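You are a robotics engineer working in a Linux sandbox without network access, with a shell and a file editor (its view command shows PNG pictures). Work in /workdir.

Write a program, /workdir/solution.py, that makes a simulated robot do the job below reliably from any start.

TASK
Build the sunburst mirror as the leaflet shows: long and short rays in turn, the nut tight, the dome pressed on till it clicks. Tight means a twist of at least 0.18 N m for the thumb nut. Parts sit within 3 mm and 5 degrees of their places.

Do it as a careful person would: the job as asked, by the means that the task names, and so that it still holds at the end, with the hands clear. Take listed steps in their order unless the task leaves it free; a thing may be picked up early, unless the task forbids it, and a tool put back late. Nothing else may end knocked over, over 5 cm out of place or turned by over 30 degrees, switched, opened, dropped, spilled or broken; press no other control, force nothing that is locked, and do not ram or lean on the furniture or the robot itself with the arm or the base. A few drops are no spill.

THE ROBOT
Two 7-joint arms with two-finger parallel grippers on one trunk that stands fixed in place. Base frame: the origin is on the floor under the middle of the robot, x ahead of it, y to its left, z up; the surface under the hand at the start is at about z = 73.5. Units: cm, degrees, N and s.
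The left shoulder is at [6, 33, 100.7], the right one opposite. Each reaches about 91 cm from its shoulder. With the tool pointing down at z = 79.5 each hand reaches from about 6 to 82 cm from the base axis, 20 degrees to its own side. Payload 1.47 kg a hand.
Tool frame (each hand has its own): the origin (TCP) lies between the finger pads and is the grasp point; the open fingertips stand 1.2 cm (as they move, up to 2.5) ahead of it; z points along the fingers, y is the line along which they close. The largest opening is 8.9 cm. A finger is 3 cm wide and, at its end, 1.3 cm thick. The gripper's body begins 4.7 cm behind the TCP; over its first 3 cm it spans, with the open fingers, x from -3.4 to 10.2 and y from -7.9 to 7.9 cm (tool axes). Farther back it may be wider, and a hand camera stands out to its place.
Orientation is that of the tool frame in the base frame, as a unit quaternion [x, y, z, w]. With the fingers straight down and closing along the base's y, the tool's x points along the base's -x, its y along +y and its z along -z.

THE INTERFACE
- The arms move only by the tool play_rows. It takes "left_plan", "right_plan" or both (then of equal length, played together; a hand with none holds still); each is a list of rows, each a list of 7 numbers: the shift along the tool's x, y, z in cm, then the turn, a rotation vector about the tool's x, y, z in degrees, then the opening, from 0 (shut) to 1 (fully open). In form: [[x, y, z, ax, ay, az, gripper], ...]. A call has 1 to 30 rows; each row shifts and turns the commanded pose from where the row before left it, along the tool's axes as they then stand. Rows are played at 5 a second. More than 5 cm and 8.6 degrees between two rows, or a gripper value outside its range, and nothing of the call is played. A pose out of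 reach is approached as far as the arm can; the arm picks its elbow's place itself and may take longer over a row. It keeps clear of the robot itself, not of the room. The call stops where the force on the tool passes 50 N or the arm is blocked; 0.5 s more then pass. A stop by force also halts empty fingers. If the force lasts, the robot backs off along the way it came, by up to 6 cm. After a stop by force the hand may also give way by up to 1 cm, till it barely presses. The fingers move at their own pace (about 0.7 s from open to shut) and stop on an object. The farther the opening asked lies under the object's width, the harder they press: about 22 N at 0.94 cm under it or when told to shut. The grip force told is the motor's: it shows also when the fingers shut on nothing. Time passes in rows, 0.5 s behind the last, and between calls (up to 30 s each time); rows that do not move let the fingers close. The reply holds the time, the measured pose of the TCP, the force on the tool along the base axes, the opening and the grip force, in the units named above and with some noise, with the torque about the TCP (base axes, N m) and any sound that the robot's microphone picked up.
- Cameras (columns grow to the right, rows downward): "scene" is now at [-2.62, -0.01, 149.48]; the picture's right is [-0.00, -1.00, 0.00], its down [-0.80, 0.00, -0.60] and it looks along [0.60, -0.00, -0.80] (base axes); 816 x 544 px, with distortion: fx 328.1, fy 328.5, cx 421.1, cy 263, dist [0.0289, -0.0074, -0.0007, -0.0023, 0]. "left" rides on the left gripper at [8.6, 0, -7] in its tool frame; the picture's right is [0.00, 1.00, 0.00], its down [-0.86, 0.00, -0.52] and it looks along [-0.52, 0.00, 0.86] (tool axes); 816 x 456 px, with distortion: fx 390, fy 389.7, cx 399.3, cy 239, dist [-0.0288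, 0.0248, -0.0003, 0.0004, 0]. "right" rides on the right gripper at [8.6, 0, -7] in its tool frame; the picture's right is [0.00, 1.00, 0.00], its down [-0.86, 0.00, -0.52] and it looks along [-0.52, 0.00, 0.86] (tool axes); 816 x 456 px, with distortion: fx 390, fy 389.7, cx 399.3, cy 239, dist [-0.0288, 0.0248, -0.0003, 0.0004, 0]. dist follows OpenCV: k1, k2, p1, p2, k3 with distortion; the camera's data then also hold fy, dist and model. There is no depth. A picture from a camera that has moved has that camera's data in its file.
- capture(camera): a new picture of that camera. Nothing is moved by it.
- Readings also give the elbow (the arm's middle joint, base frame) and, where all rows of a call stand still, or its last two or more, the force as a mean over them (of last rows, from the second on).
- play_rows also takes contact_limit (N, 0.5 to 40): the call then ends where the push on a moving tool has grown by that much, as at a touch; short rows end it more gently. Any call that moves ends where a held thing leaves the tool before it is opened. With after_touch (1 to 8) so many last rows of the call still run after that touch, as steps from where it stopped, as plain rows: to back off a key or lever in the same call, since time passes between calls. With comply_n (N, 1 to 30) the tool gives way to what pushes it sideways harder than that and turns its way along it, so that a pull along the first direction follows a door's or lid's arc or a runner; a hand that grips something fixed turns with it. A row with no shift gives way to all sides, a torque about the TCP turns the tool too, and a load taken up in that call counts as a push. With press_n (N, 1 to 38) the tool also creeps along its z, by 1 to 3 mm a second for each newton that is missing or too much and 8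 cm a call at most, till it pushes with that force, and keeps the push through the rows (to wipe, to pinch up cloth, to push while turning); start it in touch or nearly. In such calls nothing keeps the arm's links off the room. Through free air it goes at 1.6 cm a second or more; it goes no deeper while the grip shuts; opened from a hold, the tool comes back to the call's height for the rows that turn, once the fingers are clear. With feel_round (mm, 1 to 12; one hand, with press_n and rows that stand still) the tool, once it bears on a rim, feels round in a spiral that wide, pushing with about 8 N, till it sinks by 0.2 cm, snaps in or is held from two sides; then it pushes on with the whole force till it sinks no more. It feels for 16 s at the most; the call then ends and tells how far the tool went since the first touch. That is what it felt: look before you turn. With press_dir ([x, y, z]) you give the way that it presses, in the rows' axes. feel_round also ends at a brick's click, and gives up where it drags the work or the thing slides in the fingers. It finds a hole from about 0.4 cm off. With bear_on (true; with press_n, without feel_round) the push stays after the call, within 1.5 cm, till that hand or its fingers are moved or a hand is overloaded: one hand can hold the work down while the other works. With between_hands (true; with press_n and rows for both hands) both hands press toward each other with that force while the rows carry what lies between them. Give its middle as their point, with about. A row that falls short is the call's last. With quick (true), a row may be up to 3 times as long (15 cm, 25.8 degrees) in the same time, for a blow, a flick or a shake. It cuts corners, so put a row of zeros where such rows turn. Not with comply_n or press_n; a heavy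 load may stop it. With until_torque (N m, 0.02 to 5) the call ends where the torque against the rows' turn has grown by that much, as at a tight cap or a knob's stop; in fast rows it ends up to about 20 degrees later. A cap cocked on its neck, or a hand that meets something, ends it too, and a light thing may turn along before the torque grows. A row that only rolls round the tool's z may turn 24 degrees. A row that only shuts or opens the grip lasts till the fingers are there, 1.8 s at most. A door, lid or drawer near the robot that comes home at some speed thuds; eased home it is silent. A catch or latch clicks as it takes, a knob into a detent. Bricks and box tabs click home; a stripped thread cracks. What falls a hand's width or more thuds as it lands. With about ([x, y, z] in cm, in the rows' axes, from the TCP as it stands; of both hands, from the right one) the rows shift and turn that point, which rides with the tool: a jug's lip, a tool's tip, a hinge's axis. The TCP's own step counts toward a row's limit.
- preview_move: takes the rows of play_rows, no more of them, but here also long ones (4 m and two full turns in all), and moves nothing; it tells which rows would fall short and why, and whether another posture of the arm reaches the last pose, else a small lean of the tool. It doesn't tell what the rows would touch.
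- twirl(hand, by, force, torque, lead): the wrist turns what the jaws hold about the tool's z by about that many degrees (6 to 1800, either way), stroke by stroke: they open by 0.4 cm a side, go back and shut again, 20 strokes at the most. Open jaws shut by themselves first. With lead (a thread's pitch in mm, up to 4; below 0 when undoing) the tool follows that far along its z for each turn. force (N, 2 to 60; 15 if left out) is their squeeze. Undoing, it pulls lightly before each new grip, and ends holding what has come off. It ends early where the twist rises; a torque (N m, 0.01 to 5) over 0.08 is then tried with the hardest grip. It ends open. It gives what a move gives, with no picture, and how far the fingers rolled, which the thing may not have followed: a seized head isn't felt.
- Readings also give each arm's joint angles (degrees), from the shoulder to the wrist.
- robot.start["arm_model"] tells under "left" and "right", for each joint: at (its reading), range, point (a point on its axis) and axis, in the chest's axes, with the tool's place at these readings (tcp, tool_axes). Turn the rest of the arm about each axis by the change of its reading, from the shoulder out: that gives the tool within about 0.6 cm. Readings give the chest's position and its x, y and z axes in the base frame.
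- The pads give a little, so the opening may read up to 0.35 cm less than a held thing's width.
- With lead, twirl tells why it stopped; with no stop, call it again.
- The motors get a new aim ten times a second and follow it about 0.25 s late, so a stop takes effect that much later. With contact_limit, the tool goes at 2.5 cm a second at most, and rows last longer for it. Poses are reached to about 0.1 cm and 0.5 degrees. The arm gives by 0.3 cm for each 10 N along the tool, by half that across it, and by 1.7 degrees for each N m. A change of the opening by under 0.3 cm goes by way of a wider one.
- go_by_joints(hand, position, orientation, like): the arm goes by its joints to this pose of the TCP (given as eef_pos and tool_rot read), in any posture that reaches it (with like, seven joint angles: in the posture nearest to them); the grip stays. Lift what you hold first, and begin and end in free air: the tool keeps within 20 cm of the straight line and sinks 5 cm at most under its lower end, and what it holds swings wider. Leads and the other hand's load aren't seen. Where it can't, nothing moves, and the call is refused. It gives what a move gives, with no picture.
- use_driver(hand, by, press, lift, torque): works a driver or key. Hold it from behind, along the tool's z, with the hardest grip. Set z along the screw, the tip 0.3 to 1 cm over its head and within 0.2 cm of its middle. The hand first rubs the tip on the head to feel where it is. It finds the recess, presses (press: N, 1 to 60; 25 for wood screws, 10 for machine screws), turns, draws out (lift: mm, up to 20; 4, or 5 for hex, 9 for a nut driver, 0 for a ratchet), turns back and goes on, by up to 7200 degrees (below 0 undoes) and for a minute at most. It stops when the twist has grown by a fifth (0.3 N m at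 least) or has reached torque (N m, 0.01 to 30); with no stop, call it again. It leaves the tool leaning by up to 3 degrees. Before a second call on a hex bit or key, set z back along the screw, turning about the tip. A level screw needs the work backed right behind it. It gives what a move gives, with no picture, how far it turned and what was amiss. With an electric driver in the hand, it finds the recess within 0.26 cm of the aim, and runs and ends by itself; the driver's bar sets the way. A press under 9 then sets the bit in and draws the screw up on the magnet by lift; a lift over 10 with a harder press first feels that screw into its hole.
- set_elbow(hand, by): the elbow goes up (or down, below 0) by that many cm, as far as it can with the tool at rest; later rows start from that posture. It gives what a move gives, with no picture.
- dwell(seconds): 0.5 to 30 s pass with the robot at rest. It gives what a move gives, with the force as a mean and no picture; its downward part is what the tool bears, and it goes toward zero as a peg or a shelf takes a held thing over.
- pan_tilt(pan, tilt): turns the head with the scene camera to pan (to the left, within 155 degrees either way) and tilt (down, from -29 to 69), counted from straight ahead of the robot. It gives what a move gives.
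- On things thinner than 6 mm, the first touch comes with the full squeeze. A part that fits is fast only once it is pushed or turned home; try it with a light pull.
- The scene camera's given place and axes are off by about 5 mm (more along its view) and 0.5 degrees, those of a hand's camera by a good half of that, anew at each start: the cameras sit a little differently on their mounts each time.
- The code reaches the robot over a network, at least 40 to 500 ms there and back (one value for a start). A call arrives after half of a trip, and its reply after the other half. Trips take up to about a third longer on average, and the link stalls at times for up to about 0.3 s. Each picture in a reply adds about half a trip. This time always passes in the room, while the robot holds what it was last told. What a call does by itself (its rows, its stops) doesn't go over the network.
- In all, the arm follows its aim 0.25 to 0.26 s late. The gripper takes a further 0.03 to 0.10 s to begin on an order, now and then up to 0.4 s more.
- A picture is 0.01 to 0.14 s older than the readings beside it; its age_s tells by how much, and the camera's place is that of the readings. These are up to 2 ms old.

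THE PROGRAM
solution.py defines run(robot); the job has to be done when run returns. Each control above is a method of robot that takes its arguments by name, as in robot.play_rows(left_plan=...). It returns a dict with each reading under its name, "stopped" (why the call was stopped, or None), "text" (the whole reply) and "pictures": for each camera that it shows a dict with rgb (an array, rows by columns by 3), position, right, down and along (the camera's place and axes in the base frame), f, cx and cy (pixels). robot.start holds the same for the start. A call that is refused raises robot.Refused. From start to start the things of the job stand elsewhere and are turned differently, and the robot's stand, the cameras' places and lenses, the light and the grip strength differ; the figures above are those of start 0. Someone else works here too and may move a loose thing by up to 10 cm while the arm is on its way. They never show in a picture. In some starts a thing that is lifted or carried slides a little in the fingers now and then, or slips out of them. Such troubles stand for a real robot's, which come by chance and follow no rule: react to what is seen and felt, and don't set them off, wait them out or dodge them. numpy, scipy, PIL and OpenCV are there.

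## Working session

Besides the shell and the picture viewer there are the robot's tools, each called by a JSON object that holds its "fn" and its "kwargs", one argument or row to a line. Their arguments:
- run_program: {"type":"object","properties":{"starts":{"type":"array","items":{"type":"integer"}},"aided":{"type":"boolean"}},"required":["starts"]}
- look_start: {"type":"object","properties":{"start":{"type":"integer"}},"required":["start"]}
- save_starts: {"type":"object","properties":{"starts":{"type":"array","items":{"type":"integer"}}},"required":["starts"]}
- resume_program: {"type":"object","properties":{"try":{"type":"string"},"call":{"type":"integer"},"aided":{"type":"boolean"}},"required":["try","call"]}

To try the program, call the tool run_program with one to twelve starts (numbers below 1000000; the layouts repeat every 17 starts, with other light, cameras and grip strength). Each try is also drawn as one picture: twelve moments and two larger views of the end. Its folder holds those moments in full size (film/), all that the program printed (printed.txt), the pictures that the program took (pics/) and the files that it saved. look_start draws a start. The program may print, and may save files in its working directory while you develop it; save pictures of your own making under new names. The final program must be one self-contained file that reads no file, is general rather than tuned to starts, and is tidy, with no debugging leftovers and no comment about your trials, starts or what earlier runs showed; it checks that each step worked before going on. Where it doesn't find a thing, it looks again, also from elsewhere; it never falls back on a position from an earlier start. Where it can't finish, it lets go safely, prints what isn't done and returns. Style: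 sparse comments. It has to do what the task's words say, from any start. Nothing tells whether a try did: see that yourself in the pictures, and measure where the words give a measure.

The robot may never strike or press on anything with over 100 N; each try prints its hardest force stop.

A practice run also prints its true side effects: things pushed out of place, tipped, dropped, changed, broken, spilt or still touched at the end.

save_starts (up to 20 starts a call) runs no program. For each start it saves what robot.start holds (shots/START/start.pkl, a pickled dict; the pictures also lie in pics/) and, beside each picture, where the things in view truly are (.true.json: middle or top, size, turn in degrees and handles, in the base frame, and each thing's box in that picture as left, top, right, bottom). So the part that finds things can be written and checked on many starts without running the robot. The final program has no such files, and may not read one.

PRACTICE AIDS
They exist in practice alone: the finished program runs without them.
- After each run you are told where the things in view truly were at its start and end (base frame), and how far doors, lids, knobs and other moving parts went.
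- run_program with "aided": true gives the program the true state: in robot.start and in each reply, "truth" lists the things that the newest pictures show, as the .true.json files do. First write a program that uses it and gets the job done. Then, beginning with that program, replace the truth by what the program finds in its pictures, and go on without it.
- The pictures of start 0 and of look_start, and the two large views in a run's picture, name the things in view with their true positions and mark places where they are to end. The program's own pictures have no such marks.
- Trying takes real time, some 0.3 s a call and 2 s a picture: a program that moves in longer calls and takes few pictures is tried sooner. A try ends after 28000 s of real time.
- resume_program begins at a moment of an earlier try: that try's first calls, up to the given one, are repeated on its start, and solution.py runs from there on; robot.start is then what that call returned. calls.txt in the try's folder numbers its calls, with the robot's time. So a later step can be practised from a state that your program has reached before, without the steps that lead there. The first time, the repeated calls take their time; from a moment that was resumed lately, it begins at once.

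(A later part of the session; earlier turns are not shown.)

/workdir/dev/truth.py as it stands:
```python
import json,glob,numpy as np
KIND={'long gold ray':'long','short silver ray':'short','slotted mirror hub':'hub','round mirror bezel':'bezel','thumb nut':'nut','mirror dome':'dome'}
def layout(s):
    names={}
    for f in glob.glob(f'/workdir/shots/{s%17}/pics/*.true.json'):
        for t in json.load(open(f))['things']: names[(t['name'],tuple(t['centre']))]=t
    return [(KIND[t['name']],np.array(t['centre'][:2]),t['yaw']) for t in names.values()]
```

```bash
cd /workdir; ls runs; grep -il bezel runs/0*/printed.txt; for f in runs/00[789]*/printed.txt; do echo == $f; cut -c1-200 $f | head -30; done
```

```text
002_start0
003_start0
004_start0
005_start0
006_start0
007_start0
008_start0
009_start0
010_start0
011_start0
012_start0
013_start0
014_start0
015_start0
016_start16
016_start9
017_start0
017_start1
017_start2
017_start3
017_start4
017_start5
017_start6
017_start7
017_start8
018_start10
018_start11
018_start12
018_start13
018_start14
018_start15
018_start16
018_start9
019_start1
019_start11
runs/002_start0/printed.txt
runs/008_start0/printed.txt
runs/009_start0/printed.txt
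runs/010_start0/printed.txt
runs/011_start0/printed.txt
runs/019_start1/printed.txt
runs/019_start11/printed.txt
== runs/007_start0/printed.txt
hub [ 54.68619933   2.25964526 -80.21027849] 0.3026315789473684
move l [65.36 41.83 85.19] err [-0.14  0.03  0.19] [ 0.   0.2 -0.2] F [-0.3, -0.6, 0.6] T [0.06, 0.0, -0.01] op 2.71 0.1 j [  -4   32   -6   93    4   56 -101] el [ 26.  35. 123.] t 94.2 
bez [70.45603628 40.7802704 ] 0.5092592592592593
move l [65.58 41.1  78.64] err [-0.03  0.32  0.14] [0.2 0.2 0. ] F [0.0, -0.2, 0.0] T [-0.02, 0.01, 0.02] op 2.71 0.0 j [  -2   38   -7   95    6   48 -101] el [ 28.  34. 121.] t 95.7 
move l [65.5  40.96 76.73] err [-0.11  0.18  0.13] [0.2 0.2 0. ] F [-0.3, 0.0, 0.8] T [0.01, 0.0, -0.01] op 2.71 0.1 j [  -2   40   -7   95    6   46 -101] el [ 29.  34. 120.] t 97.2 
tare l [65.52 40.96 76.76] err [-0.09  0.18  0.16] [0.2 0.2 0. ] F [0.6, 0.5, 0.5] T [0.0, -0.04, -0.02] op 2.71 0.1 j [  -2   40   -7   95    6   46 -101] el [ 29.  34. 120.] t 98.8 
grip l [65.52 40.95 76.77] err [-0.09  0.17  0.17] [0.2 0.2 0. ] F [-0.3, 0.7, 0.8] T [0.05, 0.02, 0.01] op 0.86 22.0 j [  -2   40   -7   95    6   46 -101] el [ 29.  34. 120.] t 100.6 
lift l [65.73 40.88 80.58] err [ 0.12  0.1  -0.02] [0.2 0.2 0. ] F [-0.3, 0.4, -1.1] T [0.01, 0.06, -0.01] op 0.86 21.3 j [  -2   36   -7   94    5   50 -101] el [ 27.  34. 121.] t 102.6 
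weigh l [65.72 40.88 80.68] err [0.11 0.1  0.08] [0.2 0.2 0. ] F [0.0, 0.0, -0.8] T [0.02, 0.02, -0.01] op 0.86 21.7 j [  -2   36   -7   94    5   51 -101] el [ 28.  34. 122.] t 105.5 
inhand [-0.04066747 -4.9384803   0.        ] 0.16666666666666666
move l [49.6  11.37 80.82] err [-0.15  0.07  0.05] [0.2 0.2 0. ] F [-1.1, 0.5, -0.5] T [0.0, 0.08, 0.01] op 0.86 21.3 j [ 24  17   2 124  -1  40 -63] el [ 18.  27. 127.] t 109.1 
hub [ 54.68623239   2.22769477 -80.32138329] 0.2719298245614035
move l [49.71  2.39 79.92] err [-0.04  0.12  0.05] [ 0.2 -0.1 -0.2] F [-0.5, -0.2, -0.5] T [-0.01, 0.04, 0.01] op 0.86 21.9 j [ 34  25   2 113  -2  42 -54] el [ 20.  23. 125.] t 111.0 
inhand [-0.00447957 -4.88284439  0.        ] 0.16666666666666666
move l [49.92  2.36 79.88] err [-0.08  0.13  0.01] [ 0.2 -0.1 -0.2] F [0.4, -0.6, 0.5] T [0.01, -0.04, 0.0] op 0.72 21.9 j [ 34  26   2 113  -2  42 -54] el [ 20.  23. 125.] t 113.0 
down l [49.9   2.31 79.13] err [-0.1   0.08  1.36] [ 0.4 -0.1  0. ] F [0.0, 0.5, -0.2] T [0.06, -0.02, 0.04] op 0.72 21.8 j [ 34  26   2 113  -2  41 -54] el [ 21.  23. 125.] t 115.4 ['stopped in row 8
height 2.3599999999999994
inhand [-0.14476421 -4.9211714   0.        ] 0.09259259259259259
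move l [49.94  2.2  79.57] err [ 0.04 -0.11 -0.06] [-0.2  0.  -0.1] F [0.5, -0.5, -0.1] T [0.0, 0.0, -0.01] op 0.0 17.3 j [ 33  26   2 112  -2  42 -54] el [ 21.  23. 125.] t 117.1 ['stopped in row 1 (
move l [49.95  2.2  79.89] err [ 0.05 -0.03  0.02] [ 0.2 -0.1 -0.1] F [0.5, -0.2, -0.3] T [0.02, -0.01, -0.02] op 0.0 17.4 j [ 33  26   2 112  -2  42 -54] el [ 21.  23. 125.] t 118.0 
down l [49.85  2.14 78.67] err [-0.05 -0.09  0.9 ] [ 0.2 -0.1 -0.1] F [-0.1, -0.5, 0.9] T [0.0, -0.03, 0.0] op 0.0 17.3 j [ 33  27   2 113  -2  41 -54] el [ 21.  23. 124.] t 120.9 ['stopped in row 11 
height 1.9000000000000057
inhand [ 0.21148906 -5.06984968  0.        ] 0.09259259259259259
move l [49.84  2.17 79.16] err [-0.01  0.03 -0.01] [0. 0. 0.] F [0.0, -0.5, 0.5] T [0.0, -0.01, 0.01] op 0.0 17.3 j [ 33  26   2 113  -2  41 -54] el [ 21.  23. 125.] t 122.5 
move l [49.83  2.29 79.94] err [0.03 0.06 0.07] [-0.2 -0.1 -0.2] F [0.4, 0.2, -0.5] T [0.01, -0.04, 0.0] op 0.0 17.4 j [ 33  25   2 113  -1  42 -54] el [ 20.  24. 125.] t 124.2 
down l [49.88  2.25 78.7 ] err [0.08 0.02 0.93] [-0.2 -0.1 -0.2] F [-0.8, -0.4, 1.0] T [-0.02, -0.01, -0.01] op 0.0 17.3 j [ 33  27   2 113  -1  40 -54] el [ 21.  23. 125.] t 127.0 ['stopped in row 10
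height 1.9300000000000068
inhand [ 0.1663194  -5.02259491  0.        ] 0.1388888888888889
move l [49.84  2.33 79.18] err [-0.04  0.08 -0.02] [0. 0. 0.] F [-0.1, -0.6, 0.0] T [0.02, -0.02, 0.01] op 0.0 16.9 j [ 33  26   2 113  -1  41 -54] el [ 21.  23. 124.] t 128.3 
move l [49.93  2.3  79.19] err [ 0.05  0.05 -0.01] [0. 0. 0.] F [-0.2, -0.3, 0.2] T [0.0, 0.02, -0.01] op 2.19 0.0 j [ 33  26   2 113  -1  41 -54] el [ 21.  23. 124.] t 130.0 
== runs/008_start0/printed.txt
move l [70.24 42.   84.17] err [-0.16  0.2   0.17] [ 0.2  0.1 -0.2] F [0.2, -0.2, 0.0] T [-0.02, 0.0, 0.0] op 6.39 0.0 j [  -5   42   -4   77    3   61 -100] el [ 30.  36. 119.] t 94.2 
bez [70.46701753 40.75926742] 0.5277777777777778
move l [70.41 41.04 78.16] err [-0.06  0.28  0.16] [ 0.2  0.1 -0.2] F [0.1, -0.4, 1.0] T [-0.02, 0.04, 0.0] op 6.39 0.0 j [  -3   47   -5   79    5   54 -100] el [ 31.  35. 117.] t 95.7 
floor l [70.5  40.88 76.73] err [0.03 0.12 1.13] [ 0.4 -0.4 -0.2] F [-0.5, 0.6, 0.9] T [-0.01, 0.01, -0.01] op 6.39 0.0 j [ -3  48  -5  79   4  52 -99] el [ 31.  35. 116.] t 98.7 ['stopped in row 12 (
tare l [70.49 40.87 76.73] err [-0.01 -0.01 -0.05] [0.  0.2 0. ] F [0.0, -0.3, 0.4] T [0.02, 0.02, 0.01] op 6.39 0.1 j [ -3  49  -5  79   5  52 -99] el [ 31.  35. 116.] t 100.4 
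grip l [70.48 40.87 76.78] err [-0.02 -0.01  0.  ] [0.  0.5 0.1] F [0.2, 0.6, -0.5] T [0.0, -0.01, -0.01] op 8.85 0.1 j [ -3  49  -5  79   4  53 -99] el [ 32.  35. 116.] t 102.6 
lift l [70.57 40.82 80.51] err [ 0.07 -0.06 -0.27] [-0.2  0.5  0.1] F [0.2, -0.4, 0.3] T [-0.03, -0.01, -0.03] op 8.85 0.1 j [ -3  46  -5  78   4  57 -99] el [ 30.  35. 117.] t 104.6 
weigh l [70.63 40.8  80.65] err [ 0.13 -0.08 -0.13] [-0.2  0.5  0.1] F [-1.6, 0.5, 0.1] T [-0.02, 0.0, 0.0] op 8.85 0.0 j [ -3  46  -5  77   4  57 -99] el [ 30.  35. 117.] t 107.4 
inhand [0.07825374 0.06016842 0.        ] 0.1388888888888889
move l [54.57 11.16 81.98] err [-0.19  0.06  0.2 ] [-0.1  0.6  0.2] F [1.0, 0.1, 0.2] T [0.0, 0.04, -0.02] op 8.85 0.1 j [ 22  23   2 112  -1  45 -65] el [ 21.  27. 126.] t 110.3 
hub [ 54.75143782   2.23407827 -80.19589596] 0.2850877192982456
move l [54.83  2.2  80.28] err [0.02 0.04 0.2 ] [0.  0.6 0. ] F [-0.2, 0.1, -0.6] T [-0.04, 0.0, -0.01] op 8.85 0.1 j [ 31  32   2 101  -1  48 -57] el [ 23.  23. 123.] t 112.1 
inhand [ 0.23736667 -0.05627851  0.        ] 0.12037037037037036
move l [54.99  1.96 80.21] err [ 0.04 -0.04  0.23] [-0.1  0.6  0. ] F [0.2, -0.1, 0.4] T [0.01, 0.02, 0.03] op 8.85 0.1 j [ 31  33   2 100  -1  48 -57] el [ 23.  22. 123.] t 113.4 
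down l [54.96  1.94 78.11] err [ 0.01 -0.06  0.23] [-0.2  0.5  0. ] F [0.1, 0.6, 0.8] T [0.01, 0.02, -0.02] op 8.85 0.1 j [ 31  35   2 101  -1  45 -57] el [ 24.  22. 122.] t 116.9 
height 1.3299999999999983
inhand [0.01320446 0.13721078 0.        ] 0.14814814814814814
move l [54.96  1.94 78.12] err [ 0.01 -0.06  0.24] [-0.2  0.5  0. ] F [0.0, 0.1, -0.3] T [-0.02, -0.02, 0.01] op 6.2 0.1 j [ 31  35   2 101  -1  45 -57] el [ 24.  22. 122.] t 119.3 
move l [55.15  1.93 85.17] err [ 0.2  -0.07  0.29] [-0.2  0.5  0. ] F [0.1, 0.3, -0.2] T [0.0, 0.0, -0.03] op 6.2 0.0 j [ 30  28   2  98  -1  54 -57] el [ 22.  24. 124.] t 120.4 
truth [('slotted mirror hub', [54.7, 2.2, 74.9], -80.0), ('long gold ray', [59.9, 13.8, 74.2], 8.0), ('short silver ray', [43.7, -17.4, 74.2], -112.0), ('long gold ray', [49.2, 8.8, 74.2], 130.0), ('s
move l [47.92 -8.13 83.2 ] err [ 0.03 -0.04  0.2 ] [-0.1  0.2  0.4] F [0.0, 0.6, -0.1] T [-0.02, 0.01, 0.0] op 4.49 0.1 j [50 31 -6 98  4 52 22] el [ 19.  19. 123.] t 124.0 
nut [49.26829251 -8.53938886] 0.8333333333333334
move l [49.3  -8.53 78.16] err [0.03 0.01 0.16] [-0.1  0.2  0.3] F [-0.2, 0.6, 0.1] T [0.0, 0.01, 0.01] op 4.49 0.0 j [50 38 -7 95  6 47 20] el [ 21.  17. 120.] t 125.6 
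move l [49.25 -8.49 76.55] err [-0.02  0.05  0.25] [-0.1  0.2  0.3] F [-0.5, 0.1, -0.5] T [0.01, -0.01, 0.02] op 4.49 0.0 j [50 40 -7 96  7 45 20] el [ 21.  16. 120.] t 127.1 
grip l [49.29 -8.51 76.57] err [0.02 0.03 0.27] [-0.1  0.2  0.3] F [0.1, -0.1, -1.1] T [0.01, 0.0, 0.03] op 2.97 22.0 j [50 40 -7 95  7 45 20] el [ 21.  16. 120.] t 129.0 
lift l [49.42 -8.5  80.69] err [0.15 0.04 0.39] [-0.2  0.2  0.3] F [-0.1, -1.5, 0.6] T [0.01, 0.0, -0.01] op 2.97 22.1 j [50 36 -7 95  6 50 20] el [ 20.  17. 121.] t 130.1 
inhand [-0.11223293 -0.01909871  0.        ] 0.8333333333333334
move l [51.2   3.66 80.56] err [ 0.21  0.06 -0.01] [-0.2  0.6  0.2] F [-0.8, -0.4, -0.4] T [-0.05, -0.05, -0.01] op 2.97 21.4 j [ 41  26  -9 111   6  44   9] el [ 20.  22. 125.] t 132.7 
bez [54.84633672  2.20174984] 0.12962962962962962
== runs/009_start0/printed.txt
move l [70.2  41.97 84.2 ] err [-0.2   0.17  0.2 ] [ 0.3  0.3 -0.3] F [0.5, 0.0, 0.0] T [-0.04, 0.02, 0.0] op 4.99 0.0 j [  -5   42   -4   77    3   61 -100] el [ 30.  36. 119.] t 94.0 
bez [70.45850963 40.76504134] 0.5185185185185185
move l [70.46 41.07 78.21] err [0.   0.3  0.21] [ 0.3  0.2 -0.2] F [0.0, -0.4, 0.6] T [-0.02, 0.03, 0.0] op 4.99 0.0 j [  -3   48   -5   78    4   54 -100] el [ 31.  35. 117.] t 96.3 
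floor l [70.57 40.88 76.17] err [0.11 0.11 0.57] [ 0.3  0.2 -0.2] F [-0.9, 1.4, 2.6] T [-0.05, 0.02, -0.02] op 4.99 0.0 j [ -3  50  -5  78   4  52 -99] el [ 32.  35. 116.] t 99.6 
tare l [70.6  40.89 76.16] err [0.14 0.12 0.51] [ 0.2  0.1 -0.2] F [-1.2, 0.0, 3.0] T [-0.08, 0.0, 0.01] op 5.05 0.6 j [  -3   50   -5   78    4   52 -100] el [ 32.  35. 116.] t 101.3 
grip l [70.56 40.9  75.94] err [0.1  0.13 0.29] [ 0.3  0.2 -0.2] F [0.8, 0.2, -0.3] T [-0.04, 0.0, 0.0] op 9.07 0.0 j [  -3   50   -5   78    4   52 -100] el [ 31.  35. 116.] t 104.5 
lift l [70.52 40.79 79.61] err [ 0.06  0.02 -0.04] [ 0.2  0.3 -0.3] F [-1.0, 0.5, -1.7] T [-0.03, -0.01, -0.03] op 9.04 0.1 j [ -3  46  -5  78   4  56 -99] el [ 31.  35. 117.] t 105.7 
weigh l [70.62 40.83 79.84] err [0.16 0.06 0.19] [ 0.2  0.1 -0.3] F [0.2, -0.3, -0.8] T [0.0, 0.0, 0.0] op 9.08 0.0 j [ -4  46  -5  78   4  56 -99] el [ 31.  35. 117.] t 107.8 
inhand [-0.18162914 -0.11733165  0.        ] 0.1111111111111111
move l [54.42 11.53 81.13] err [-0.16  0.17  0.19] [ 0.3 -0.  -0.1] F [0.7, 0.7, -1.2] T [-0.04, 0.01, -0.01] op 9.08 0.2 j [ 25  23  -1 114   0  43 -66] el [ 21.  26. 126.] t 110.8 
hub [ 54.75009147   2.20100931 -79.8686993 ] 0.2807017543859649
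move l [54.58  2.6  79.3 ] err [-0.05  0.22  0.06] [ 0.4  0.2 -0.2] F [-0.1, 0.8, 0.0] T [-0.04, 0.01, 0.06] op 9.08 0.1 j [ 31  32   2 102  -2  46 -57] el [ 23.  22. 123.] t 112.6 
inhand [-0.20319648 -0.10056256  0.        ] 0.07407407407407407
move l [54.92  2.51 79.22] err [0.02 0.11 0.08] [ 0.2  0.1 -0.2] F [0.5, -0.2, -0.8] T [0.0, -0.01, 0.0] op 9.08 0.0 j [ 30  33   2 102  -1  46 -57] el [ 23.  22. 122.] t 113.8 
down l [54.91  2.47 77.74] err [0.01 0.07 0.7 ] [ 0.2  0.1 -0.2] F [-0.8, 0.1, 0.4] T [-0.02, 0.02, -0.05] op 9.08 0.1 j [ 30  34   2 102  -2  44 -57] el [ 24.  23. 122.] t 117.1 ['stopped in row 13 (
height 1.7999999999999972
inhand [-0.14421813  0.00602925  0.        ] 0.14814814814814814
move l [54.93  2.52 78.14] err [ 0.02  0.05 -0.1 ] [0.1 0.1 0. ] F [1.1, -0.5, -1.4] T [-0.02, -0.01, 0.0] op 9.05 0.0 j [ 30  34   2 102  -2  44 -57] el [ 24.  23. 122.] t 118.4 
move l [54.81  2.33 79.15] err [ 0.04 -0.07  0.01] [ 0.2 -0.   0.3] F [0.2, -0.4, -0.4] T [-0.03, 0.0, -0.02] op 9.05 0.1 j [ 31  33   2 102  -2  45 -56] el [ 23.  23. 122.] t 119.5 
down l [54.77  2.37 77.74] err [ 0.   -0.03  0.7 ] [ 0.2 -0.   0.3] F [-0.1, 0.3, 0.6] T [0.01, -0.03, -0.02] op 9.09 0.1 j [ 30  34   2 102  -2  44 -56] el [ 24.  22. 122.] t 122.5 ['stopped in row 1
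height 1.7999999999999972
inhand [-0.12252778 -0.0532751   0.        ] 0.19444444444444445
move l [54.71  2.4  78.16] err [-0.06  0.03 -0.08] [0.1 0.1 0. ] F [0.2, 0.2, -0.6] T [-0.01, 0.02, 0.01] op 9.03 0.0 j [ 30  34   2 102  -2  44 -56] el [ 23.  22. 122.] t 123.7 
move l [54.58  2.44 79.14] err [-0.07  0.04  0.  ] [-0.3  0.2 -0.2] F [-0.7, -0.4, -0.3] T [-0.04, -0.01, -0.01] op 9.03 0.0 j [ 30  32   2 103  -1  45 -57] el [ 23.  23. 123.] t 124.7 
down l [54.67  2.47 77.73] err [0.02 0.07 0.69] [-0.3  0.  -0.2] F [0.1, -0.1, 0.6] T [0.01, 0.02, -0.03] op 9.08 0.1 j [ 30  34   2 103  -2  43 -57] el [ 24.  23. 122.] t 127.8 ['stopped in row 12 (l
height 1.7900000000000063
inhand [-0.13984845 -0.01312731  0.        ] 0.19444444444444445
move l [54.63  2.46 78.23] err [-0.04 -0.01  0.  ] [ 0.   0.2 -0. ] F [-0.3, 0.2, -0.5] T [-0.03, 0.04, 0.0] op 9.05 0.0 j [ 30  33   2 103  -2  44 -57] el [ 24.  23. 122.] t 129.0 
move l [54.86  2.37 78.8 ] err [ 0.19 -0.1   0.57] [-0.2 -0.3  0. ] F [-0.9, 1.0, 8.3] T [0.03, 0.02, -0.02] op 5.16 1.6 j [ 30  33   2 103  -2  44 -57] el [ 24.  23. 122.] t 135.3 
move l [54.64  2.58 85.2 ] err [-0.03  0.11 -0.03] [0. 0. 0.] F [-0.4, 1.0, 0.3] T [0.01, -0.01, 0.01] op 4.99 0.0 j [ 29  27   3 101  -1  52 -57] el [ 21.  24. 124.] t 136.6 
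```

```bash
cd /workdir; ls dev; sed -n '505,518p' runs/019_start1/calls.txt | cut -c1-250; ls runs/019_start1/pics | tail -8; cat dev/off.py
```

```text
build.sh
e1.py
e2.py
e3.py
e4.py
e5.py
e6.py
e7.py
e8.py
e9.py
geo.py
lib0.py
note.py
off.py
s1.py
src
t_col.py
t_det.py
t_det2.py
t_det3.py
t_hub.py
t_plan.py
t_prof.py
t_scene.py
t_scene2.py
truth.py
view.py
vis0.py
505 1097.7 s go_by_joints
506 1098.9 s play_rows
507 1103.5 s play_rows
508 1103.6 s capture
509 1106.1 s play_rows
510 1106.9 s play_rows
511 1107.7 s play_rows
512 1108.5 s play_rows
513 1112.1 s play_rows
514 1113.5 s play_rows
515 1115.0 s play_rows
516 1116.6 s play_rows
517 1118.0 s play_rows
518 1122.7 s play_rows
658_left.json
658_left.png
670_left.json
670_left.png
672_left.json
672_left.png
676_left.json
676_left.png
"""offline helpers"""
import sys,glob,json,time,pickle,os
sys.path.insert(0,'/workdir/dev')
import numpy as np, cv2
np.set_printoptions(suppress=True,precision=2,linewidth=200)
src=''.join(open(f).read() for f in sorted(glob.glob('/workdir/dev/src/*.py')))
open('/workdir/tmp/sol.py','w').write(src); sys.path.insert(0,'/workdir/tmp')
from sol import *
from geo import load
from truth import layout
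class FakeArm:
    def __init__(s,p,opening=1.0,mount=None):
        A=np.array([p['right'],p['down'],p['along']],float); u,_,v=np.linalg.svd(A); A=u@v
        a=np.radians(31.2); C=np.array([[0,1,0],[-np.cos(a),0,-np.sin(a)],[-np.sin(a),0,np.cos(a)]])
        R=A.T@C; s.pose=Pose.of(np.array(p['position'])-R@[8.6,0,-7],R); s.opening=opening; s.mount=np.zeros(6) if mount is None else mount
def view(f,opening=1.0,mount=None):
    p=load(f); v=View(p,None if 'scene' in f else FakeArm(p,opening,mount)); v.file=f; return v
def survey(s):
    d=f"/workdir/runs/{'017' if s<9 else '018'}_start{s}/pics"
    return [view(f) for f in sorted(glob.glob(d+'/*.png')) if '000_' not in f]
def true_parts(s):
    out=[]
    for k,xy,yaw in layout(s):
        if k in RAYS: xy=xy-unit(yaw)*(PROFILE[k][0,0]+PROFILE[k][-1,0])/2
        out.append(Part(k,xy,yaw))
    return out
def draw(v,parts,col=(0,255,0),im=None,label=True):
    if im is None:
        im=v.picture['rgb'][:,:,::-1].copy(); im[v.open==0]=im[v.open==0]//2+np.array([0,0,60],np.uint8)
    for p in parts:
        for u in v.project(p.edges()[:,:3]): 
            if abs(u).max()<2000: cv2.circle(im,(int(round(u[0])),int(round(u[1]))),0,col,-1)
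        u=v.project(at(p.xy,p.z))
        if label and abs(u).max()<2000: cv2.putText(im,f'{p.kind} {p.score:.2f}',(int(u[0]),int(u[1])),0,.45,(0,0,255),1)
    return im
```

```bash
cd /workdir; for f in runs/01[01]*/printed.txt; do echo == $f; cut -c1-190 $f | sed 's/ j \[.*t / t /' | head -22; done; cat dev/e5.py | head -50
```

```text
== runs/010_start0/printed.txt
move l [70.33 40.87 80.12] err [-0.13  0.11  0.12] [ 0.   0.  -0.3] F [0.3, -0.6, 0.1] T [0.01, 0.01, 0.0] op 5.31 0.0 t 93.8 
floor l [70.47 40.82 76.75] err [0.01 0.06 0.15] [ 0.1 -0.1 -0.2] F [-0.3, 0.5, -0.3] T [-0.02, 0.02, -0.01] op 5.31 0.0 t 95.9 
floor l [70.45 40.9  76.14] err [-0.01  0.14  0.34] [ 0.2 -0.  -0.2] F [0.1, 0.1, 0.6] T [-0.01, -0.01, -0.03] op 5.31 0.0 t 98.5 ['stoppe
grip l [70.44 40.9  76.12] err [-0.01  0.   -0.02] [0. 0. 0.] F [-0.3, 0.0, 0.2] T [-0.05, 0.02, -0.01] op 6.57 0.0 t 100.4 
truth [('round mirror bezel', [70.4, 40.8, 74.2], array([-0.04, -0.1 , -1.92]), -120.0, 0)]
lift l [70.38 40.91 77.06] err [-0.07  0.01 -0.08] [0. 0. 0.] F [-0.7, -0.3, -1.2] T [0.01, -0.01, 0.01] op 6.57 0.1 t 101.6 
truth [('round mirror bezel', [70.4, 40.8, 75.2], array([ 0.02, -0.11, -1.86]), -120.0, 0)]
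move l [62.35 40.69 76.96] err [-0.1  -0.21 -0.18] [-0.1 -0.2 -0. ] F [-0.2, 0.0, -0.4] T [0.04, 0.04, 0.02] op 6.57 0.1 t 103.2 
move l [70.37 40.82 76.64] err [-0.08 -0.08 -0.5 ] [0. 0. 0.] F [0.3, -0.8, -0.9] T [-0.03, 0.02, 0.0] op 6.57 0.0 t 104.5 
move l [70.37 40.82 76.69] err [-0.08 -0.08 -0.45] [0. 0. 0.] F [1.2, -1.3, -0.2] T [-0.01, -0.02, 0.03] op 6.57 0.0 t 107.4 
truth [('round mirror bezel', [70.4, 40.8, 74.8], array([ 0.03, -0.02, -1.89]), -120.0, 1)]
put l [70.5  40.84 75.86] err [ 0.05 -0.06  0.22] [0. 0. 0.] F [-0.6, -0.4, 1.3] T [-0.03, -0.02, -0.03] op 6.57 0.0 t 111.4 ['stopped in 
move l [70.5  40.92 76.13] err [ 0.    0.08 -0.03] [0. 0. 0.] F [-0.7, -0.4, -1.0] T [-0.01, 0.03, 0.0] op 6.52 0.0 t 112.3 
move l [70.5  40.9  76.13] err [ 0.    0.06 -0.03] [0. 0. 0.] F [-0.1, -0.4, 0.5] T [0.06, -0.02, -0.01] op 5.26 0.1 t 114.6 
move l [70.53 40.8  80.01] err [ 0.03 -0.04 -0.15] [0. 0. 0.] F [0.3, -0.9, -0.5] T [0.02, -0.01, 0.0] op 5.26 0.0 t 116.2 
truth [('round mirror bezel', [70.5, 40.9, 74.2], array([-0.03,  0.1 , -5.81]), -120.0, 0)]
move l [70.63 40.9  80.05] err [0.13 0.   0.05] [ 0.1 -0.1 -0.2] F [-0.2, 0.6, -1.1] T [0.02, -0.04, 0.03] op 5.26 0.1 t 118.2 
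floor l [70.45 40.99 76.57] err [-0.05  0.09 -0.03] [ 0.2 -0.  -0.2] F [0.0, 0.9, -0.7] T [0.05, -0.02, -0.02] op 5.26 0.0 t 120.3 
floor l [70.48 41.   76.14] err [-0.02  0.1   0.34] [ 0.2 -0.  -0.2] F [-0.5, -0.3, 0.1] T [-0.01, -0.01, 0.0] op 5.26 0.1 t 122.4 ['stopp
grip l [70.48 41.01 76.11] err [ 0.    0.01 -0.03] [0. 0. 0.] F [0.0, -0.1, -0.2] T [-0.02, 0.01, 0.03] op 7.04 0.1 t 124.3 
truth [('round mirror bezel', [70.5, 40.9, 74.3], array([ 0.02, -0.11, -1.81]), -120.0, 2)]
lift l [70.49 41.01 77.07] err [ 0.01  0.01 -0.07] [0. 0. 0.] F [0.6, -0.1, -0.7] T [0.01, -0.01, 0.02] op 7.04 0.0 t 125.7 
== runs/011_start0/printed.txt
move l [70.22 41.07 80.19] err [-0.24  0.31  0.19] [0.4 0.1 0.2] F [0.0, 0.2, 0.1] T [-0.05, -0.01, 0.0] op 5.31 0.0 t 94.0 
floor l [70.47 40.85 76.74] err [0.01 0.09 0.14] [0.4 0.1 0.2] F [-0.2, 0.5, -0.3] T [-0.02, 0.02, -0.01] op 5.31 0.0 t 96.1 
floor l [70.44 40.87 76.15] err [-0.02  0.11  0.35] [0.4 0.1 0.2] F [0.1, 0.1, 0.6] T [-0.01, -0.04, -0.03] op 5.31 0.0 t 98.7 ['stopped i
grip l [70.44 40.87 76.13] err [ 0.    0.   -0.02] [0. 0. 0.] F [-0.3, 0.0, 0.1] T [-0.04, 0.02, -0.01] op 7.09 0.0 t 100.6 
lift l [70.3  40.75 79.86] err [-0.14 -0.12 -0.29] [-0.   0.2 -0.1] F [-1.1, 0.4, -1.2] T [-0.02, -0.04, 0.0] op 7.09 0.1 t 101.5 
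move l [54.76  2.53 80.18] err [0.06 0.33 0.05] [-0.2 -0.1 -0.2] F [0.1, -0.2, -0.9] T [-0.04, 0.02, 0.04] op 7.09 0.0 t 105.1 
move l [54.93  2.39 79.04] err [-0.07  0.19 -0.09] [-0.2 -0.1 -0.2] F [0.4, 0.4, -0.9] T [-0.04, -0.01, 0.02] op 7.09 0.0 t 106.8 
truth [('r hub', [54.7, 2.2, 74.9], [-0.23, -0.19, -4.14], -80.0, 0), ('bezel', [54.9, 2.3, 77.3], [-0.03, -0.09, -1.74], -120.0, 1)]
down l [54.82  2.32 78.51] err [-0.18  0.12  1.48] [-0.2  0.  -0.2] F [-0.4, 0.3, -0.3] T [0.05, -0.05, 0.02] op 7.09 0.0 t 109.5 ['stoppe
height 2.3800000000000097
truth [('r hub', [54.7, 2.2, 74.9], [-0.12, -0.12, -3.61], -80.0, 0), ('bezel', [54.8, 2.3, 76.9], [-0.02, -0.02, -1.61], -120.0, 1)]
move l [54.82  2.35 79.19] err [ 0.    0.03 -0.02] [-0.1 -0.1  0. ] F [0.0, 1.3, -0.4] T [-0.04, 0.0, 0.01] op 7.09 0.1 t 110.7 
move l [54.78  2.42 79.1 ] err [ 0.08 -0.08 -0.03] [-0.2 -0.1 -0.2] F [-0.1, -0.2, 0.5] T [0.02, -0.01, -0.01] op 7.09 0.1 t 111.6 
truth [('r hub', [54.7, 2.2, 74.9], [-0.08, -0.22, -4.2], -80.0, 0), ('bezel', [54.7, 2.4, 77.5], [-0.08, -0.02, -1.6], -120.0, 1)]
down l [54.74  2.41 78.5 ] err [ 0.04 -0.09  1.47] [-0.2 -0.1 -0.2] F [-0.4, -0.1, -0.1] T [0.02, 0.02, -0.01] op 7.11 0.2 t 114.4 ['stopp
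height 2.3700000000000045
truth [('r hub', [54.7, 2.2, 74.9], [-0.04, -0.21, -3.6], -80.0, 0), ('bezel', [54.6, 2.4, 76.9], [-0.14, -0.01, -1.6], -121.0, 1)]
move l [54.79  2.47 79.18] err [ 0.05  0.06 -0.02] [0. 0. 0.] F [0.8, 0.3, -1.6] T [-0.02, 0.02, -0.01] op 7.08 0.0 t 115.7 
move l [54.99  2.24 79.14] err [0.09 0.04 0.01] [ 0.2 -0.1  0.3] F [-0.8, 0.1, -0.9] T [-0.02, 0.02, -0.05] op 7.08 0.1 t 116.6 
truth [('r hub', [54.7, 2.2, 74.9], [-0.29, -0.04, -4.24], -80.0, 0), ('bezel', [54.9, 2.2, 77.6], [-0.09, -0.04, -1.54], -120.0, 1)]
down l [54.92  2.33 77.06] err [0.02 0.13 0.03] [ 0.3 -0.   0.3] F [0.7, -0.6, 1.1] T [0.04, 0.07, 0.02] op 7.13 0.0 t 121.3 
height 0.9300000000000068
def tr(b,name):
    T=[t for t in b.r.capture(camera='scene')['truth'] if name in t['name']]
    print('truth',[(t['name'],t['centre'],t.get('yaw')) for t in T]); return T
def run(robot):
    b = Bot(robot); L='left'; Rr='right'
    hub=np.array([54.7,2.18,-80.1]); E=hub_edges()
    c=np.array([70.4,40.8,0]); yaw=90
    b.move(L, c+1*unit(yaw)+[0,0,84], down(yaw), grip=.56)
    x,q=fitc(View(b.snap(L,'bez'),FIX[L]),BEZ,c,73.5); print('bez',x,q); c[:2]=x
    b.move(L, c+[0,0,78])
    b.move(L, c+[0,0,75.6], step=.2, contact_limit=4, tag='floor')
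    b.by(L,[0,0,.05],still=4,tag='tare')
    b.snap(L,'in')
    b.move(L, grip=1, still=4, tag='grip'); z0=b.pose(L)[0][2]
    b.snap(L,'gripped')
    b.by(L,[0,0,4],tag='lift'); b.by(L,[0,0,0],still=6,tag='weigh')
    def inhand(E,off):
        v=View(b.snap(L,'lifted'),FIX[L]); p,R=b.pose(L); y=yaw_of(R)
        x,q=fitc(v,E,p+rz(y)@off,73.5+p[2]-z0); d=rz(-y)@[x[0]-p[0],x[1]-p[1],0]; print('inhand',d,q); return d
    d=inhand(BEZ,[0,0,0])
    H=np.array([hub[0],hub[1],0])
    b.move(L,H-rz(yaw)@d+[0,9,z0+5],down(yaw)); 
    hub,q=fit(View(b.snap(L,'hub'),FIX[L]),E,hub,73.5); print('hub',hub,q); H=np.array([hub[0],hub[1],0])
    b.move(L,H-rz(yaw)@d+[0,0,z0+3.3],down(yaw)); d=inhand(BEZ,d)
    for dx in (.25,.12,0):
        b.move(L,H-rz(yaw)@d+[dx,0,z0+3.2],down(yaw))
        b.by(L,[0,0,-2.1],step=.15,contact_limit=3,tag='down'); h=b.pose(L)[0][2]-z0; print('height',h)
        inhand(BEZ,d)
        if h<1.6: break
        b.by(L,[0,0,.5])
    b.move(L,grip=.56,still=3); b.by(L,[0,0,7]); b.snap(L,'placed')
    tr(b,'')
    n=np.array([49.3,-8.6,0]); yaw=160
    b.move(L,n+unit(yaw)*1.5+[0,0,83],down(yaw),grip=.5)
    x,q=fitc(View(b.snap(L,'nut'),FIX[L]),NUT,n,73.5); print('nut',x,q); n[:2]=x
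    b.move(L,n+[0,0,78]); b.move(L,n+[0,0,76.3],step=.5,contact_limit=5)
    b.move(L, grip=0, still=3, tag='grip'); z0=b.pose(L)[0][2]
    b.by(L,[0,0,4],tag='lift'); d=inhand(NUT,[0,0,0])
    b.move(L,H+unit(yaw)*4+[0,0,z0+4],down(yaw))
    x,q=fitc(View(b.snap(L,'bez'),FIX[L]),BEZ,H,74.85,Ls=(20,12,8,5,3)); print('bez',x,q)
    b.save()
```

```bash
cd /workdir; ls runs/009_start0/pics runs/010_start0/pics runs/011_start0/pics | grep -v json | tr '\n' ' '; ls runs/019_start1/pics | grep png | tr '\n' ' '; cat dev/view.py
```

```text
runs/009_start0/pics: 093_left.png 095_left.png 100_left.png 103_left.png 107_left.png 109_left.png 111_left.png 115_left.png 120_left.png 124_left.png 129_left.png 130_scene.png 132_left.png 138_left.png 140_left.png  runs/010_start0/pics: 093_left.png 099_left.png 102_left.png 107_left.png 113_left.png 119_left.png 121_left.png 126_left.png 132_left.png 138_left.png 140_left.png 145_left.png 151_left.png 158_left.png 160_left.png 165_left.png 168_left.png  runs/011_start0/pics: 093_left.png 103_left.png 106_left.png 109_left.png 112_left.png 115_left.png 118_left.png 122_left.png 129_left.png 132_left.png 134_left.png 136_left.png 139_left.png 142_left.png 145_left.png 000_left.png 000_right.png 000_scene.png 010_scene.png 012_left.png 015_left.png 017_left.png 020_left.png 022_left.png 028_right.png 030_right.png 033_right.png 035_right.png 038_right.png 046_left.png 057_left.png 067_left.png 075_right.png 089_right.png 092_right.png 099_left.png 101_left.png 104_left.png 106_left.png 108_left.png 112_left.png 122_left.png 125_left.png 135_left.png 140_left.png 147_left.png 149_left.png 158_left.png 161_left.png 171_left.png 173_left.png 180_left.png 182_left.png 192_left.png 195_left.png 205_left.png 207_left.png 217_left.png 220_left.png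 230_left.png 232_left.png 240_left.png 243_left.png 255_left.png 257_left.png 261_left.png 271_left.png 274_left.png 277_left.png 288_left.png 290_left.png 293_left.png 303_left.png 305_left.png 312_left.png 314_left.png 316_left.png 319_left.png 326_left.png 329_left.png 339_left.png 341_left.png 350_left.png 355_right.png 358_right.png 360_right.png 362_right.png 364_right.png 371_right.png 380_right.png 382_right.png 392_right.png 397_right.png 404_right.png 406_right.png 411_right.png 413_right.png 420_right.png 422_right.png 427_right.png 429_right.png 431_right.png 434_right.png 443_right.png 446_right.png 455_right.png 458_right.png 462_right.png 471_right.png 473_right.png 482_right.png 486_right.png 496_right.png 498_right.png 507_right.png 512_right.png 520_right.png 522_right.png 526_right.png 536_right.png 538_right.png 540_right.png 545_right.png 547_right.png 556_right.png 561_left.png 573_left.png 575_left.png 578_left.png 589_left.png 591_left.png 595_left.png 606_left.png 608_left.png 611_left.png 620_left.png 622_left.png 625_left.png 636_left.png 638_left.png 642_left.png 653_left.png 655_left.png 658_left.png 670_left.png 672_left.png 676_left.png import sys, cv2, numpy as np
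def tile(files, out, cols=2, scale=1.0, flip=True):
    ims=[]
    for f in files:
        im=cv2.imread(f)
        if flip and 'scene' not in f: im=im[::-1,::-1].copy()
        im=cv2.resize(im,None,fx=scale,fy=scale,interpolation=cv2.INTER_CUBIC if scale>1 else cv2.INTER_AREA)
        cv2.putText(im,f.split('/')[-1],(5,18),0,0.6,(0,255,255),1)
        ims.append(im)
    h=max(i.shape[0] for i in ims); w=max(i.shape[1] for i in ims)
    ims=[cv2.copyMakeBorder(i,0,h-i.shape[0],0,w-i.shape[1],0) for i in ims]
    while len(ims)%cols: ims.append(np.zeros_like(ims[0]))
    cv2.imwrite(out,np.vstack([np.hstack(ims[i:i+cols]) for i in range(0,len(ims),cols)]))
if __name__=='__main__':
    tile(sys.argv[4:], sys.argv[1], int(sys.argv[2]), float(sys.argv[3]))
```

```bash
cd /workdir; for d in runs/019_start1 runs/019_start11; do ls -l --time-style=full-iso $d | awk '{print $7,$9}'; ls -l --time-style=full-iso $d/pics | grep png | awk '{print $7,$9}' | sed -n '1p;4p;14p;15p;16p;40p;80p;110p;$p'; tail -1 $d/calls.txt; awk '{print $4}' $d/calls.txt | sort | uniq -c; done; nproc; ps aux --sort=-%cpu | head -5 | cut -c1-150
```

```text
 
00:00:00.000000000 calls.txt
09:54:32.598009332 film
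00:00:00.000000000 film.png
09:53:40.438007534 log.txt
09:53:34.061972889 pics
09:53:40.438007534 printed.txt
09:29:06.977117266 solution.py
00:00:00.000000000 000_left.png
00:00:00.000000000 010_scene.png
00:00:00.000000000 038_right.png
00:00:00.000000000 046_left.png
00:00:00.000000000 057_left.png
00:00:00.000000000 195_left.png
00:00:00.000000000 406_right.png
00:00:00.000000000 556_right.png
00:00:00.000000000 676_left.png
626 1348.4 s go_by_joints
    129 capture
     11 go_by_joints
      1 pan_tilt
    485 play_rows
 
00:00:00.000000000 calls.txt
10:02:01.830024814 film
00:00:00.000000000 film.png
10:00:58.334022626 log.txt
10:00:44.272139982 pics
10:00:58.334022626 printed.txt
09:29:06.770933697 solution.py
00:00:00.000000000 000_left.png
00:00:00.000000000 010_scene.png
00:00:00.000000000 038_right.png
00:00:00.000000000 047_left.png
00:00:00.000000000 050_left.png
00:00:00.000000000 178_left.png
00:00:00.000000000 385_left.png
00:00:00.000000000 509_right.png
00:00:00.000000000 791_left.png
740 1723.7 s go_by_joints
    171 capture
     19 go_by_joints
      2 pan_tilt
    548 play_rows
2
USER       PID %CPU %MEM    VSZ   RSS TTY      STAT START   TIME COMMAND
root         1  0.4  0.3  67544 13256 ?        S<Ll 07:36   0:37 /process_api --firecracker-init --addr 0.0.0.0:2024 --max-ws-buffer-size 32768 --bloc
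root      3162  0.3  0.0      0     0 ?        I    09:23   0:08 [kdamond.0]
root      3165  0.0  0.0      0     0 ?        I    09:23   0:00 [kworker/0:1-events]
```

```bash
cd /workdir; sed -n '120,192p' runs/019_start11/log.txt | grep -E "gauge|insert|seat|grasp|TROUBLE" | cut -c1-150 | sed 's/ z0.00//; s/ | true/ |/'
```

```text
 435 gauge <short 36.08 2.13 -139.0 z3.37 s0.79> [-0.05, -0.03] -0.14 z -0.01 | [0.05, -0.07] z 77.6 yaw -139.0
 440 insert 7 [0.06, -0.02, 0.02] | [0.04, -0.04] z 74.2 yaw -139.0
 444 seat <short 36.09 2.20 -139.4 s0.91> [0.02, -0.01] -0.40 | [0.03, -0.03] z 74.2 yaw -139.0
 453 grasp right <short 44.10 -0.65 -79.6 s1.39> 180 2.25 1.72 [0.1, 0.03, -0.05]
 460 gauge <short 50.48 4.98 -19.4 z3.38 s0.67> [-0.1, -0.0] -0.21 z 0.23 | [0.17, -0.05] z 77.8 yaw -19.0
 463 insert 11 [-0.03, 0.02, -0.03] | [0.12, -0.06] z 74.4 yaw -18.0
 467 seat <short 50.54 5.04 -18.6 s0.63> [0.12, 0.04] 0.30 | [0.01, 0.02] z 74.2 yaw -18.0
 476 grasp right <short 59.20 -17.59 -27.5 s1.63> 180 3.10 1.72 [0.05, -0.1, -0.13]
 478 TROUBLE the right arm was stopped in row 12 (right hand): the held thing left the tool; the commanded pose is now the measured one
 524 grasp right <short 53.63 -8.32 -46.5 s1.56> 0 3.10 1.74 [0.03, 0.02, -0.1]
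 531 gauge <short 34.59 10.51 161.4 z3.42 s0.59> [-0.07, -0.07] 0.05 z 0.05 | [-0.04, -0.07] z 77.7 yaw 162.0
 533 insert 5 [0.07, 0.05, 0.53] | [0.02, -0.0] z 74.8 yaw 162.0
 539 gauge <short 34.44 10.39 160.4 z3.42 s0.64> [-0.01, 0.05] -0.51 z -0.01 | [0.01, -0.02] z 77.6 yaw 161.0
 544 insert 5 [0.1, 0.08, 0.67] | [0.06, 0.02] z 74.9 yaw 162.0
 550 gauge <short 34.38 10.57 161.5 z3.28 s0.62> [-0.0, -0.0] 0.54 z 0.07 | [-0.03, -0.0] z 77.5 yaw 161.0
 553 insert 5 [0.1, -0.04, 0.21] | [0.13, -0.08] z 74.4 yaw 161.0
 557 gauge <short 34.38 10.51 160.6 z3.42 s0.62> [-0.01, -0.02] -0.85 z 0.07 | [-0.02, -0.04] z 77.6 yaw 161.0
 562 insert 5 [0.05, -0.05, 0.25] | [0.02, -0.07] z 74.3 yaw 162.0
 566 seat <short 34.44 10.50 161.3 s0.91> [0.03, -0.03] -0.03 | [0.01, -0.03] z 74.2 yaw 161.0
 575 grasp right <short 44.97 -26.29 73.6 s1.51> 180 3.10 1.67 [-0.09, 0.01, 0.04]
 580 gauge <short 40.85 15.70 101.4 z3.34 s0.65> [0.32, 0.02] -0.08 z 0.09 | [-0.02, 0.3] z 77.6 yaw 101.0
 585 insert 3 [0.03, -0.05, 0.42] | [-0.04, 0.27] z 74.6 yaw 101.0
 589 gauge <short 40.81 15.94 101.5 z3.40 s0.62> [-0.02, -0.04] 0.10 z 0.17 | [-0.01, 0.25] z 77.6 yaw 102.0
 594 insert 3 [0.09, -0.03, 0.62] | [0.05, 0.27] z 74.8 yaw 101.0
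 598 gauge <short 40.69 16.28 101.7 z3.45 s0.58> [-0.21, -0.05] 0.46 z -0.36 | [0.04, 0.02] z 77.5 yaw 101.0
 601 insert 3 [-0.02, 0.07, 0.76] | [0.07, 0.16] z 74.8 yaw 101.0
 605 gauge <short 40.89 15.95 101.2 z3.46 s0.79> [-0.01, 0.03] -0.03 z 0.05 | [0.04, 0.05] z 77.6 yaw 101.0
 610 insert 3 [0.05, -0.11, 0.36] | [0.04, -0.09] z 74.4 yaw 101.0
 614 seat <short 40.90 16.09 100.6 s0.84> [0.09, -0.11] -0.60 | [-0.07, -0.1] z 74.2 yaw 101.0
 614 TROUBLE the ray is not in its slot
 632 grasp left <short 40.78 15.92 102.2 s1.40> 0 2.25 1.73 [-0.03, -0.03, 0.0]
 637 gauge <short 40.57 16.17 101.4 z3.46 s0.68> [0.07, 0.01] -0.16 z -0.15 | [0.03, -0.07] z 77.7 yaw 102.0
 640 insert 3 [0.02, -0.01, -0.01] | [0.04, -0.04] z 74.2 yaw 102.0
 644 seat <short 40.68 15.97 101.6 s0.71> [0.0, 0.07] -0.09 | [0.12, 0.03] z 74.2 yaw 102.0
 651 grasp left <short 37.65 -30.38 -47.6 s1.68> 180 3.10 1.73 [0.06, -0.01, 0.02]
 656 gauge <short 48.53 13.29 42.1 z3.39 s0.64> [0.23, 0.01] 0.12 z 0.29 | [0.22, 0.16] z 77.6 yaw 42.0
 658 insert 1 [0.02, 0.08, 0.38] | [0.25, 0.32] z 74.6 yaw 42.0
 662 gauge <short 48.60 13.35 41.6 z3.44 s0.68> [-0.07, 0.01] -0.10 z 0.37 | [0.18, 0.19] z 77.7 yaw 41.0
 667 insert 1 [-0.04, -0.04, 0.16] | [0.07, 0.11] z 74.4 yaw 42.0
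 671 seat <short 48.63 13.49 43.0 s0.93> [0.06, 0.1] 1.04 | [0.03, -0.04] z 74.2 yaw 42.0
 681 grasp right <short 61.01 -38.53 -56.5 s1.87> 0 3.10 1.66 [-0.05, -0.07, 0.02]
 688 gauge <short 43.83 -0.29 -78.9 z3.46 s0.90> [-0.05, 0.01] -0.53 z -0.09 | [-0.04, -0.0] z 77.7 yaw -78.0
 691 insert 9 [0.08, 0.01, -0.02] | [0.1, 0.02] z 74.2 yaw -78.0
 695 seat <short 44.14 -0.45 -78.2 s0.89> [0.05, 0.04] 0.44 | [0.05, 0.05] z 74.2 yaw -78.0
```

```bash
cd /workdir; for d in runs/017_start*; do echo $d $(stat -c %y $d/solution.py | cut -c12-19) $(stat -c %y $d/printed.txt | cut -c12-19) $(stat -c %y $d/film | cut -c12-19) $(tail -1 $d/calls.txt); done; sed -n '1,60p' runs/019_start1/calls.txt | tr '\n' ';' | sed 's/play_rows/p/g; s/ s / /g'; echo; sed -n '86,135p' runs/019_start1/calls.txt | tr '\n' ';' | sed 's/play_rows/p/g; s/ s / /g'
```

```text
runs/017_start0 08:43:32 08:44:18 08:44:25 30 55.0 s go_by_joints
runs/017_start1 08:43:07 08:43:52 08:44:00 30 51.9 s go_by_joints
runs/017_start2 08:43:27 08:44:13 08:44:20 30 50.7 s go_by_joints
runs/017_start3 08:43:04 08:43:54 08:44:02 30 56.0 s go_by_joints
runs/017_start4 08:43:08 08:43:58 08:44:06 30 59.3 s go_by_joints
runs/017_start5 08:43:51 08:44:32 08:44:39 30 50.0 s go_by_joints
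runs/017_start6 08:43:31 08:44:16 08:44:24 30 50.0 s go_by_joints
runs/017_start7 08:43:29 08:44:15 08:44:22 30 50.0 s go_by_joints
runs/017_start8 08:43:05 08:43:50 08:43:59 30 54.0 s go_by_joints
1 1.4 p;2 4.8 go_by_joints;3 6.2 p;4 9.1 go_by_joints;5 10.9 p;6 12.5 p;7 13.6 pan_tilt;8 13.7 capture;9 18.1 p;10 18.2 capture;11 20.6 p;12 20.7 capture;13 23.2 p;14 23.3 capture;15 25.8 p;16 25.9 capture;17 28.2 p;18 28.3 capture;19 33.0 p;20 37.6 go_by_joints;21 41.8 p;22 41.9 capture;23 44.4 p;24 44.5 capture;25 47.2 p;26 47.3 capture;27 50.0 p;28 50.1 capture;29 52.4 p;30 52.5 capture;31 57.2 p;32 58.2 go_by_joints;33 83.9 p;34 89.8 p;35 89.8 capture;36 94.0 p;37 94.8 p;38 95.6 p;39 96.4 p;40 98.8 p;41 100.0 p;42 101.6 p;43 103.8 p;44 103.9 capture;45 106.7 p;46 107.5 p;47 108.3 p;48 111.3 p;49 112.5 p;50 114.2 p;51 117.0 p;52 117.1 capture;53 124.6 p;54 125.4 go_by_joints;55 126.6 p;56 134.0 p;57 136.6 p;58 136.7 capture;59 140.6 p;60 141.4 p;
86 210.0 p;87 213.9 p;88 214.0 capture;89 217.8 p;90 218.6 p;91 219.4 p;92 220.2 p;93 222.6 p;94 223.8 p;95 225.4 p;96 230.3 p;97 230.4 capture;98 234.7 p;99 234.8 capture;100 236.9 p;101 237.7 p;102 238.5 p;103 239.3 p;104 242.3 p;105 243.5 p;106 245.1 p;107 248.3 p;108 248.4 capture;109 253.0 p;110 259.7 p;111 261.7 p;112 261.8 capture;113 265.2 p;114 267.6 p;115 268.8 p;116 270.4 p;117 276.2 p;118 276.4 capture;119 280.8 p;120 280.9 capture;121 282.8 p;122 283.6 p;123 284.5 p;124 287.4 p;125 288.8 p;126 290.4 p;127 293.6 p;128 293.7 capture;129 297.1 p;130 300.9 p;131 301.0 capture;132 304.4 p;133 305.2 p;134 306.1 p;135 306.9 p;
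```

```bash
cd /workdir; cat > dev/idx.py <<'E'
import glob,re,sys
def pics(run):
    """call number -> picture file"""
    caps=[int(l.split()[0]) for l in open(f'/workdir/runs/{run}/calls.txt') if 'capture' in l]
    fs=sorted([f for f in glob.glob(f'/workdir/runs/{run}/pics/*.png') if '/000_' not in f],key=lambda f:int(re.findall(r'/(\d+)_[a-z]+.png',f)[0]))
    return dict(zip(caps,fs))
def mounts(run):
    m={}
    for l in open(f'/workdir/runs/{run}/log.txt'):
        w=l.split()
        if len(w)>2 and w[1]=='mount' and 'None' not in l: m[w[2]]=eval(l[l.index('['):l.index(']')+1])
    return m
if __name__=='__main__':
    p=pics(sys.argv[1]); print(' '.join(p[int(c)] for c in sys.argv[2:]))
E
grep -h mount runs/019_start*/log.txt; python3 dev/view.py tmp/v.png 2 1.0 $(python3 dev/idx.py 019_start1 120 173 297 359)
```

```text
  85 mount left [-0.17, -0.02, 0.34, -0.1, 0.11, -0.17]
 319 mount right [0.08, -0.14, -0.26, 0.09, 0.28, 0.11]
  44 mount left [-0.09, -0.2, 0.07, 0.1, -0.12, 0.29]
 183 mount right [-0.11, -0.25, -0.35, 0.24, 0.17, -0.15]
```

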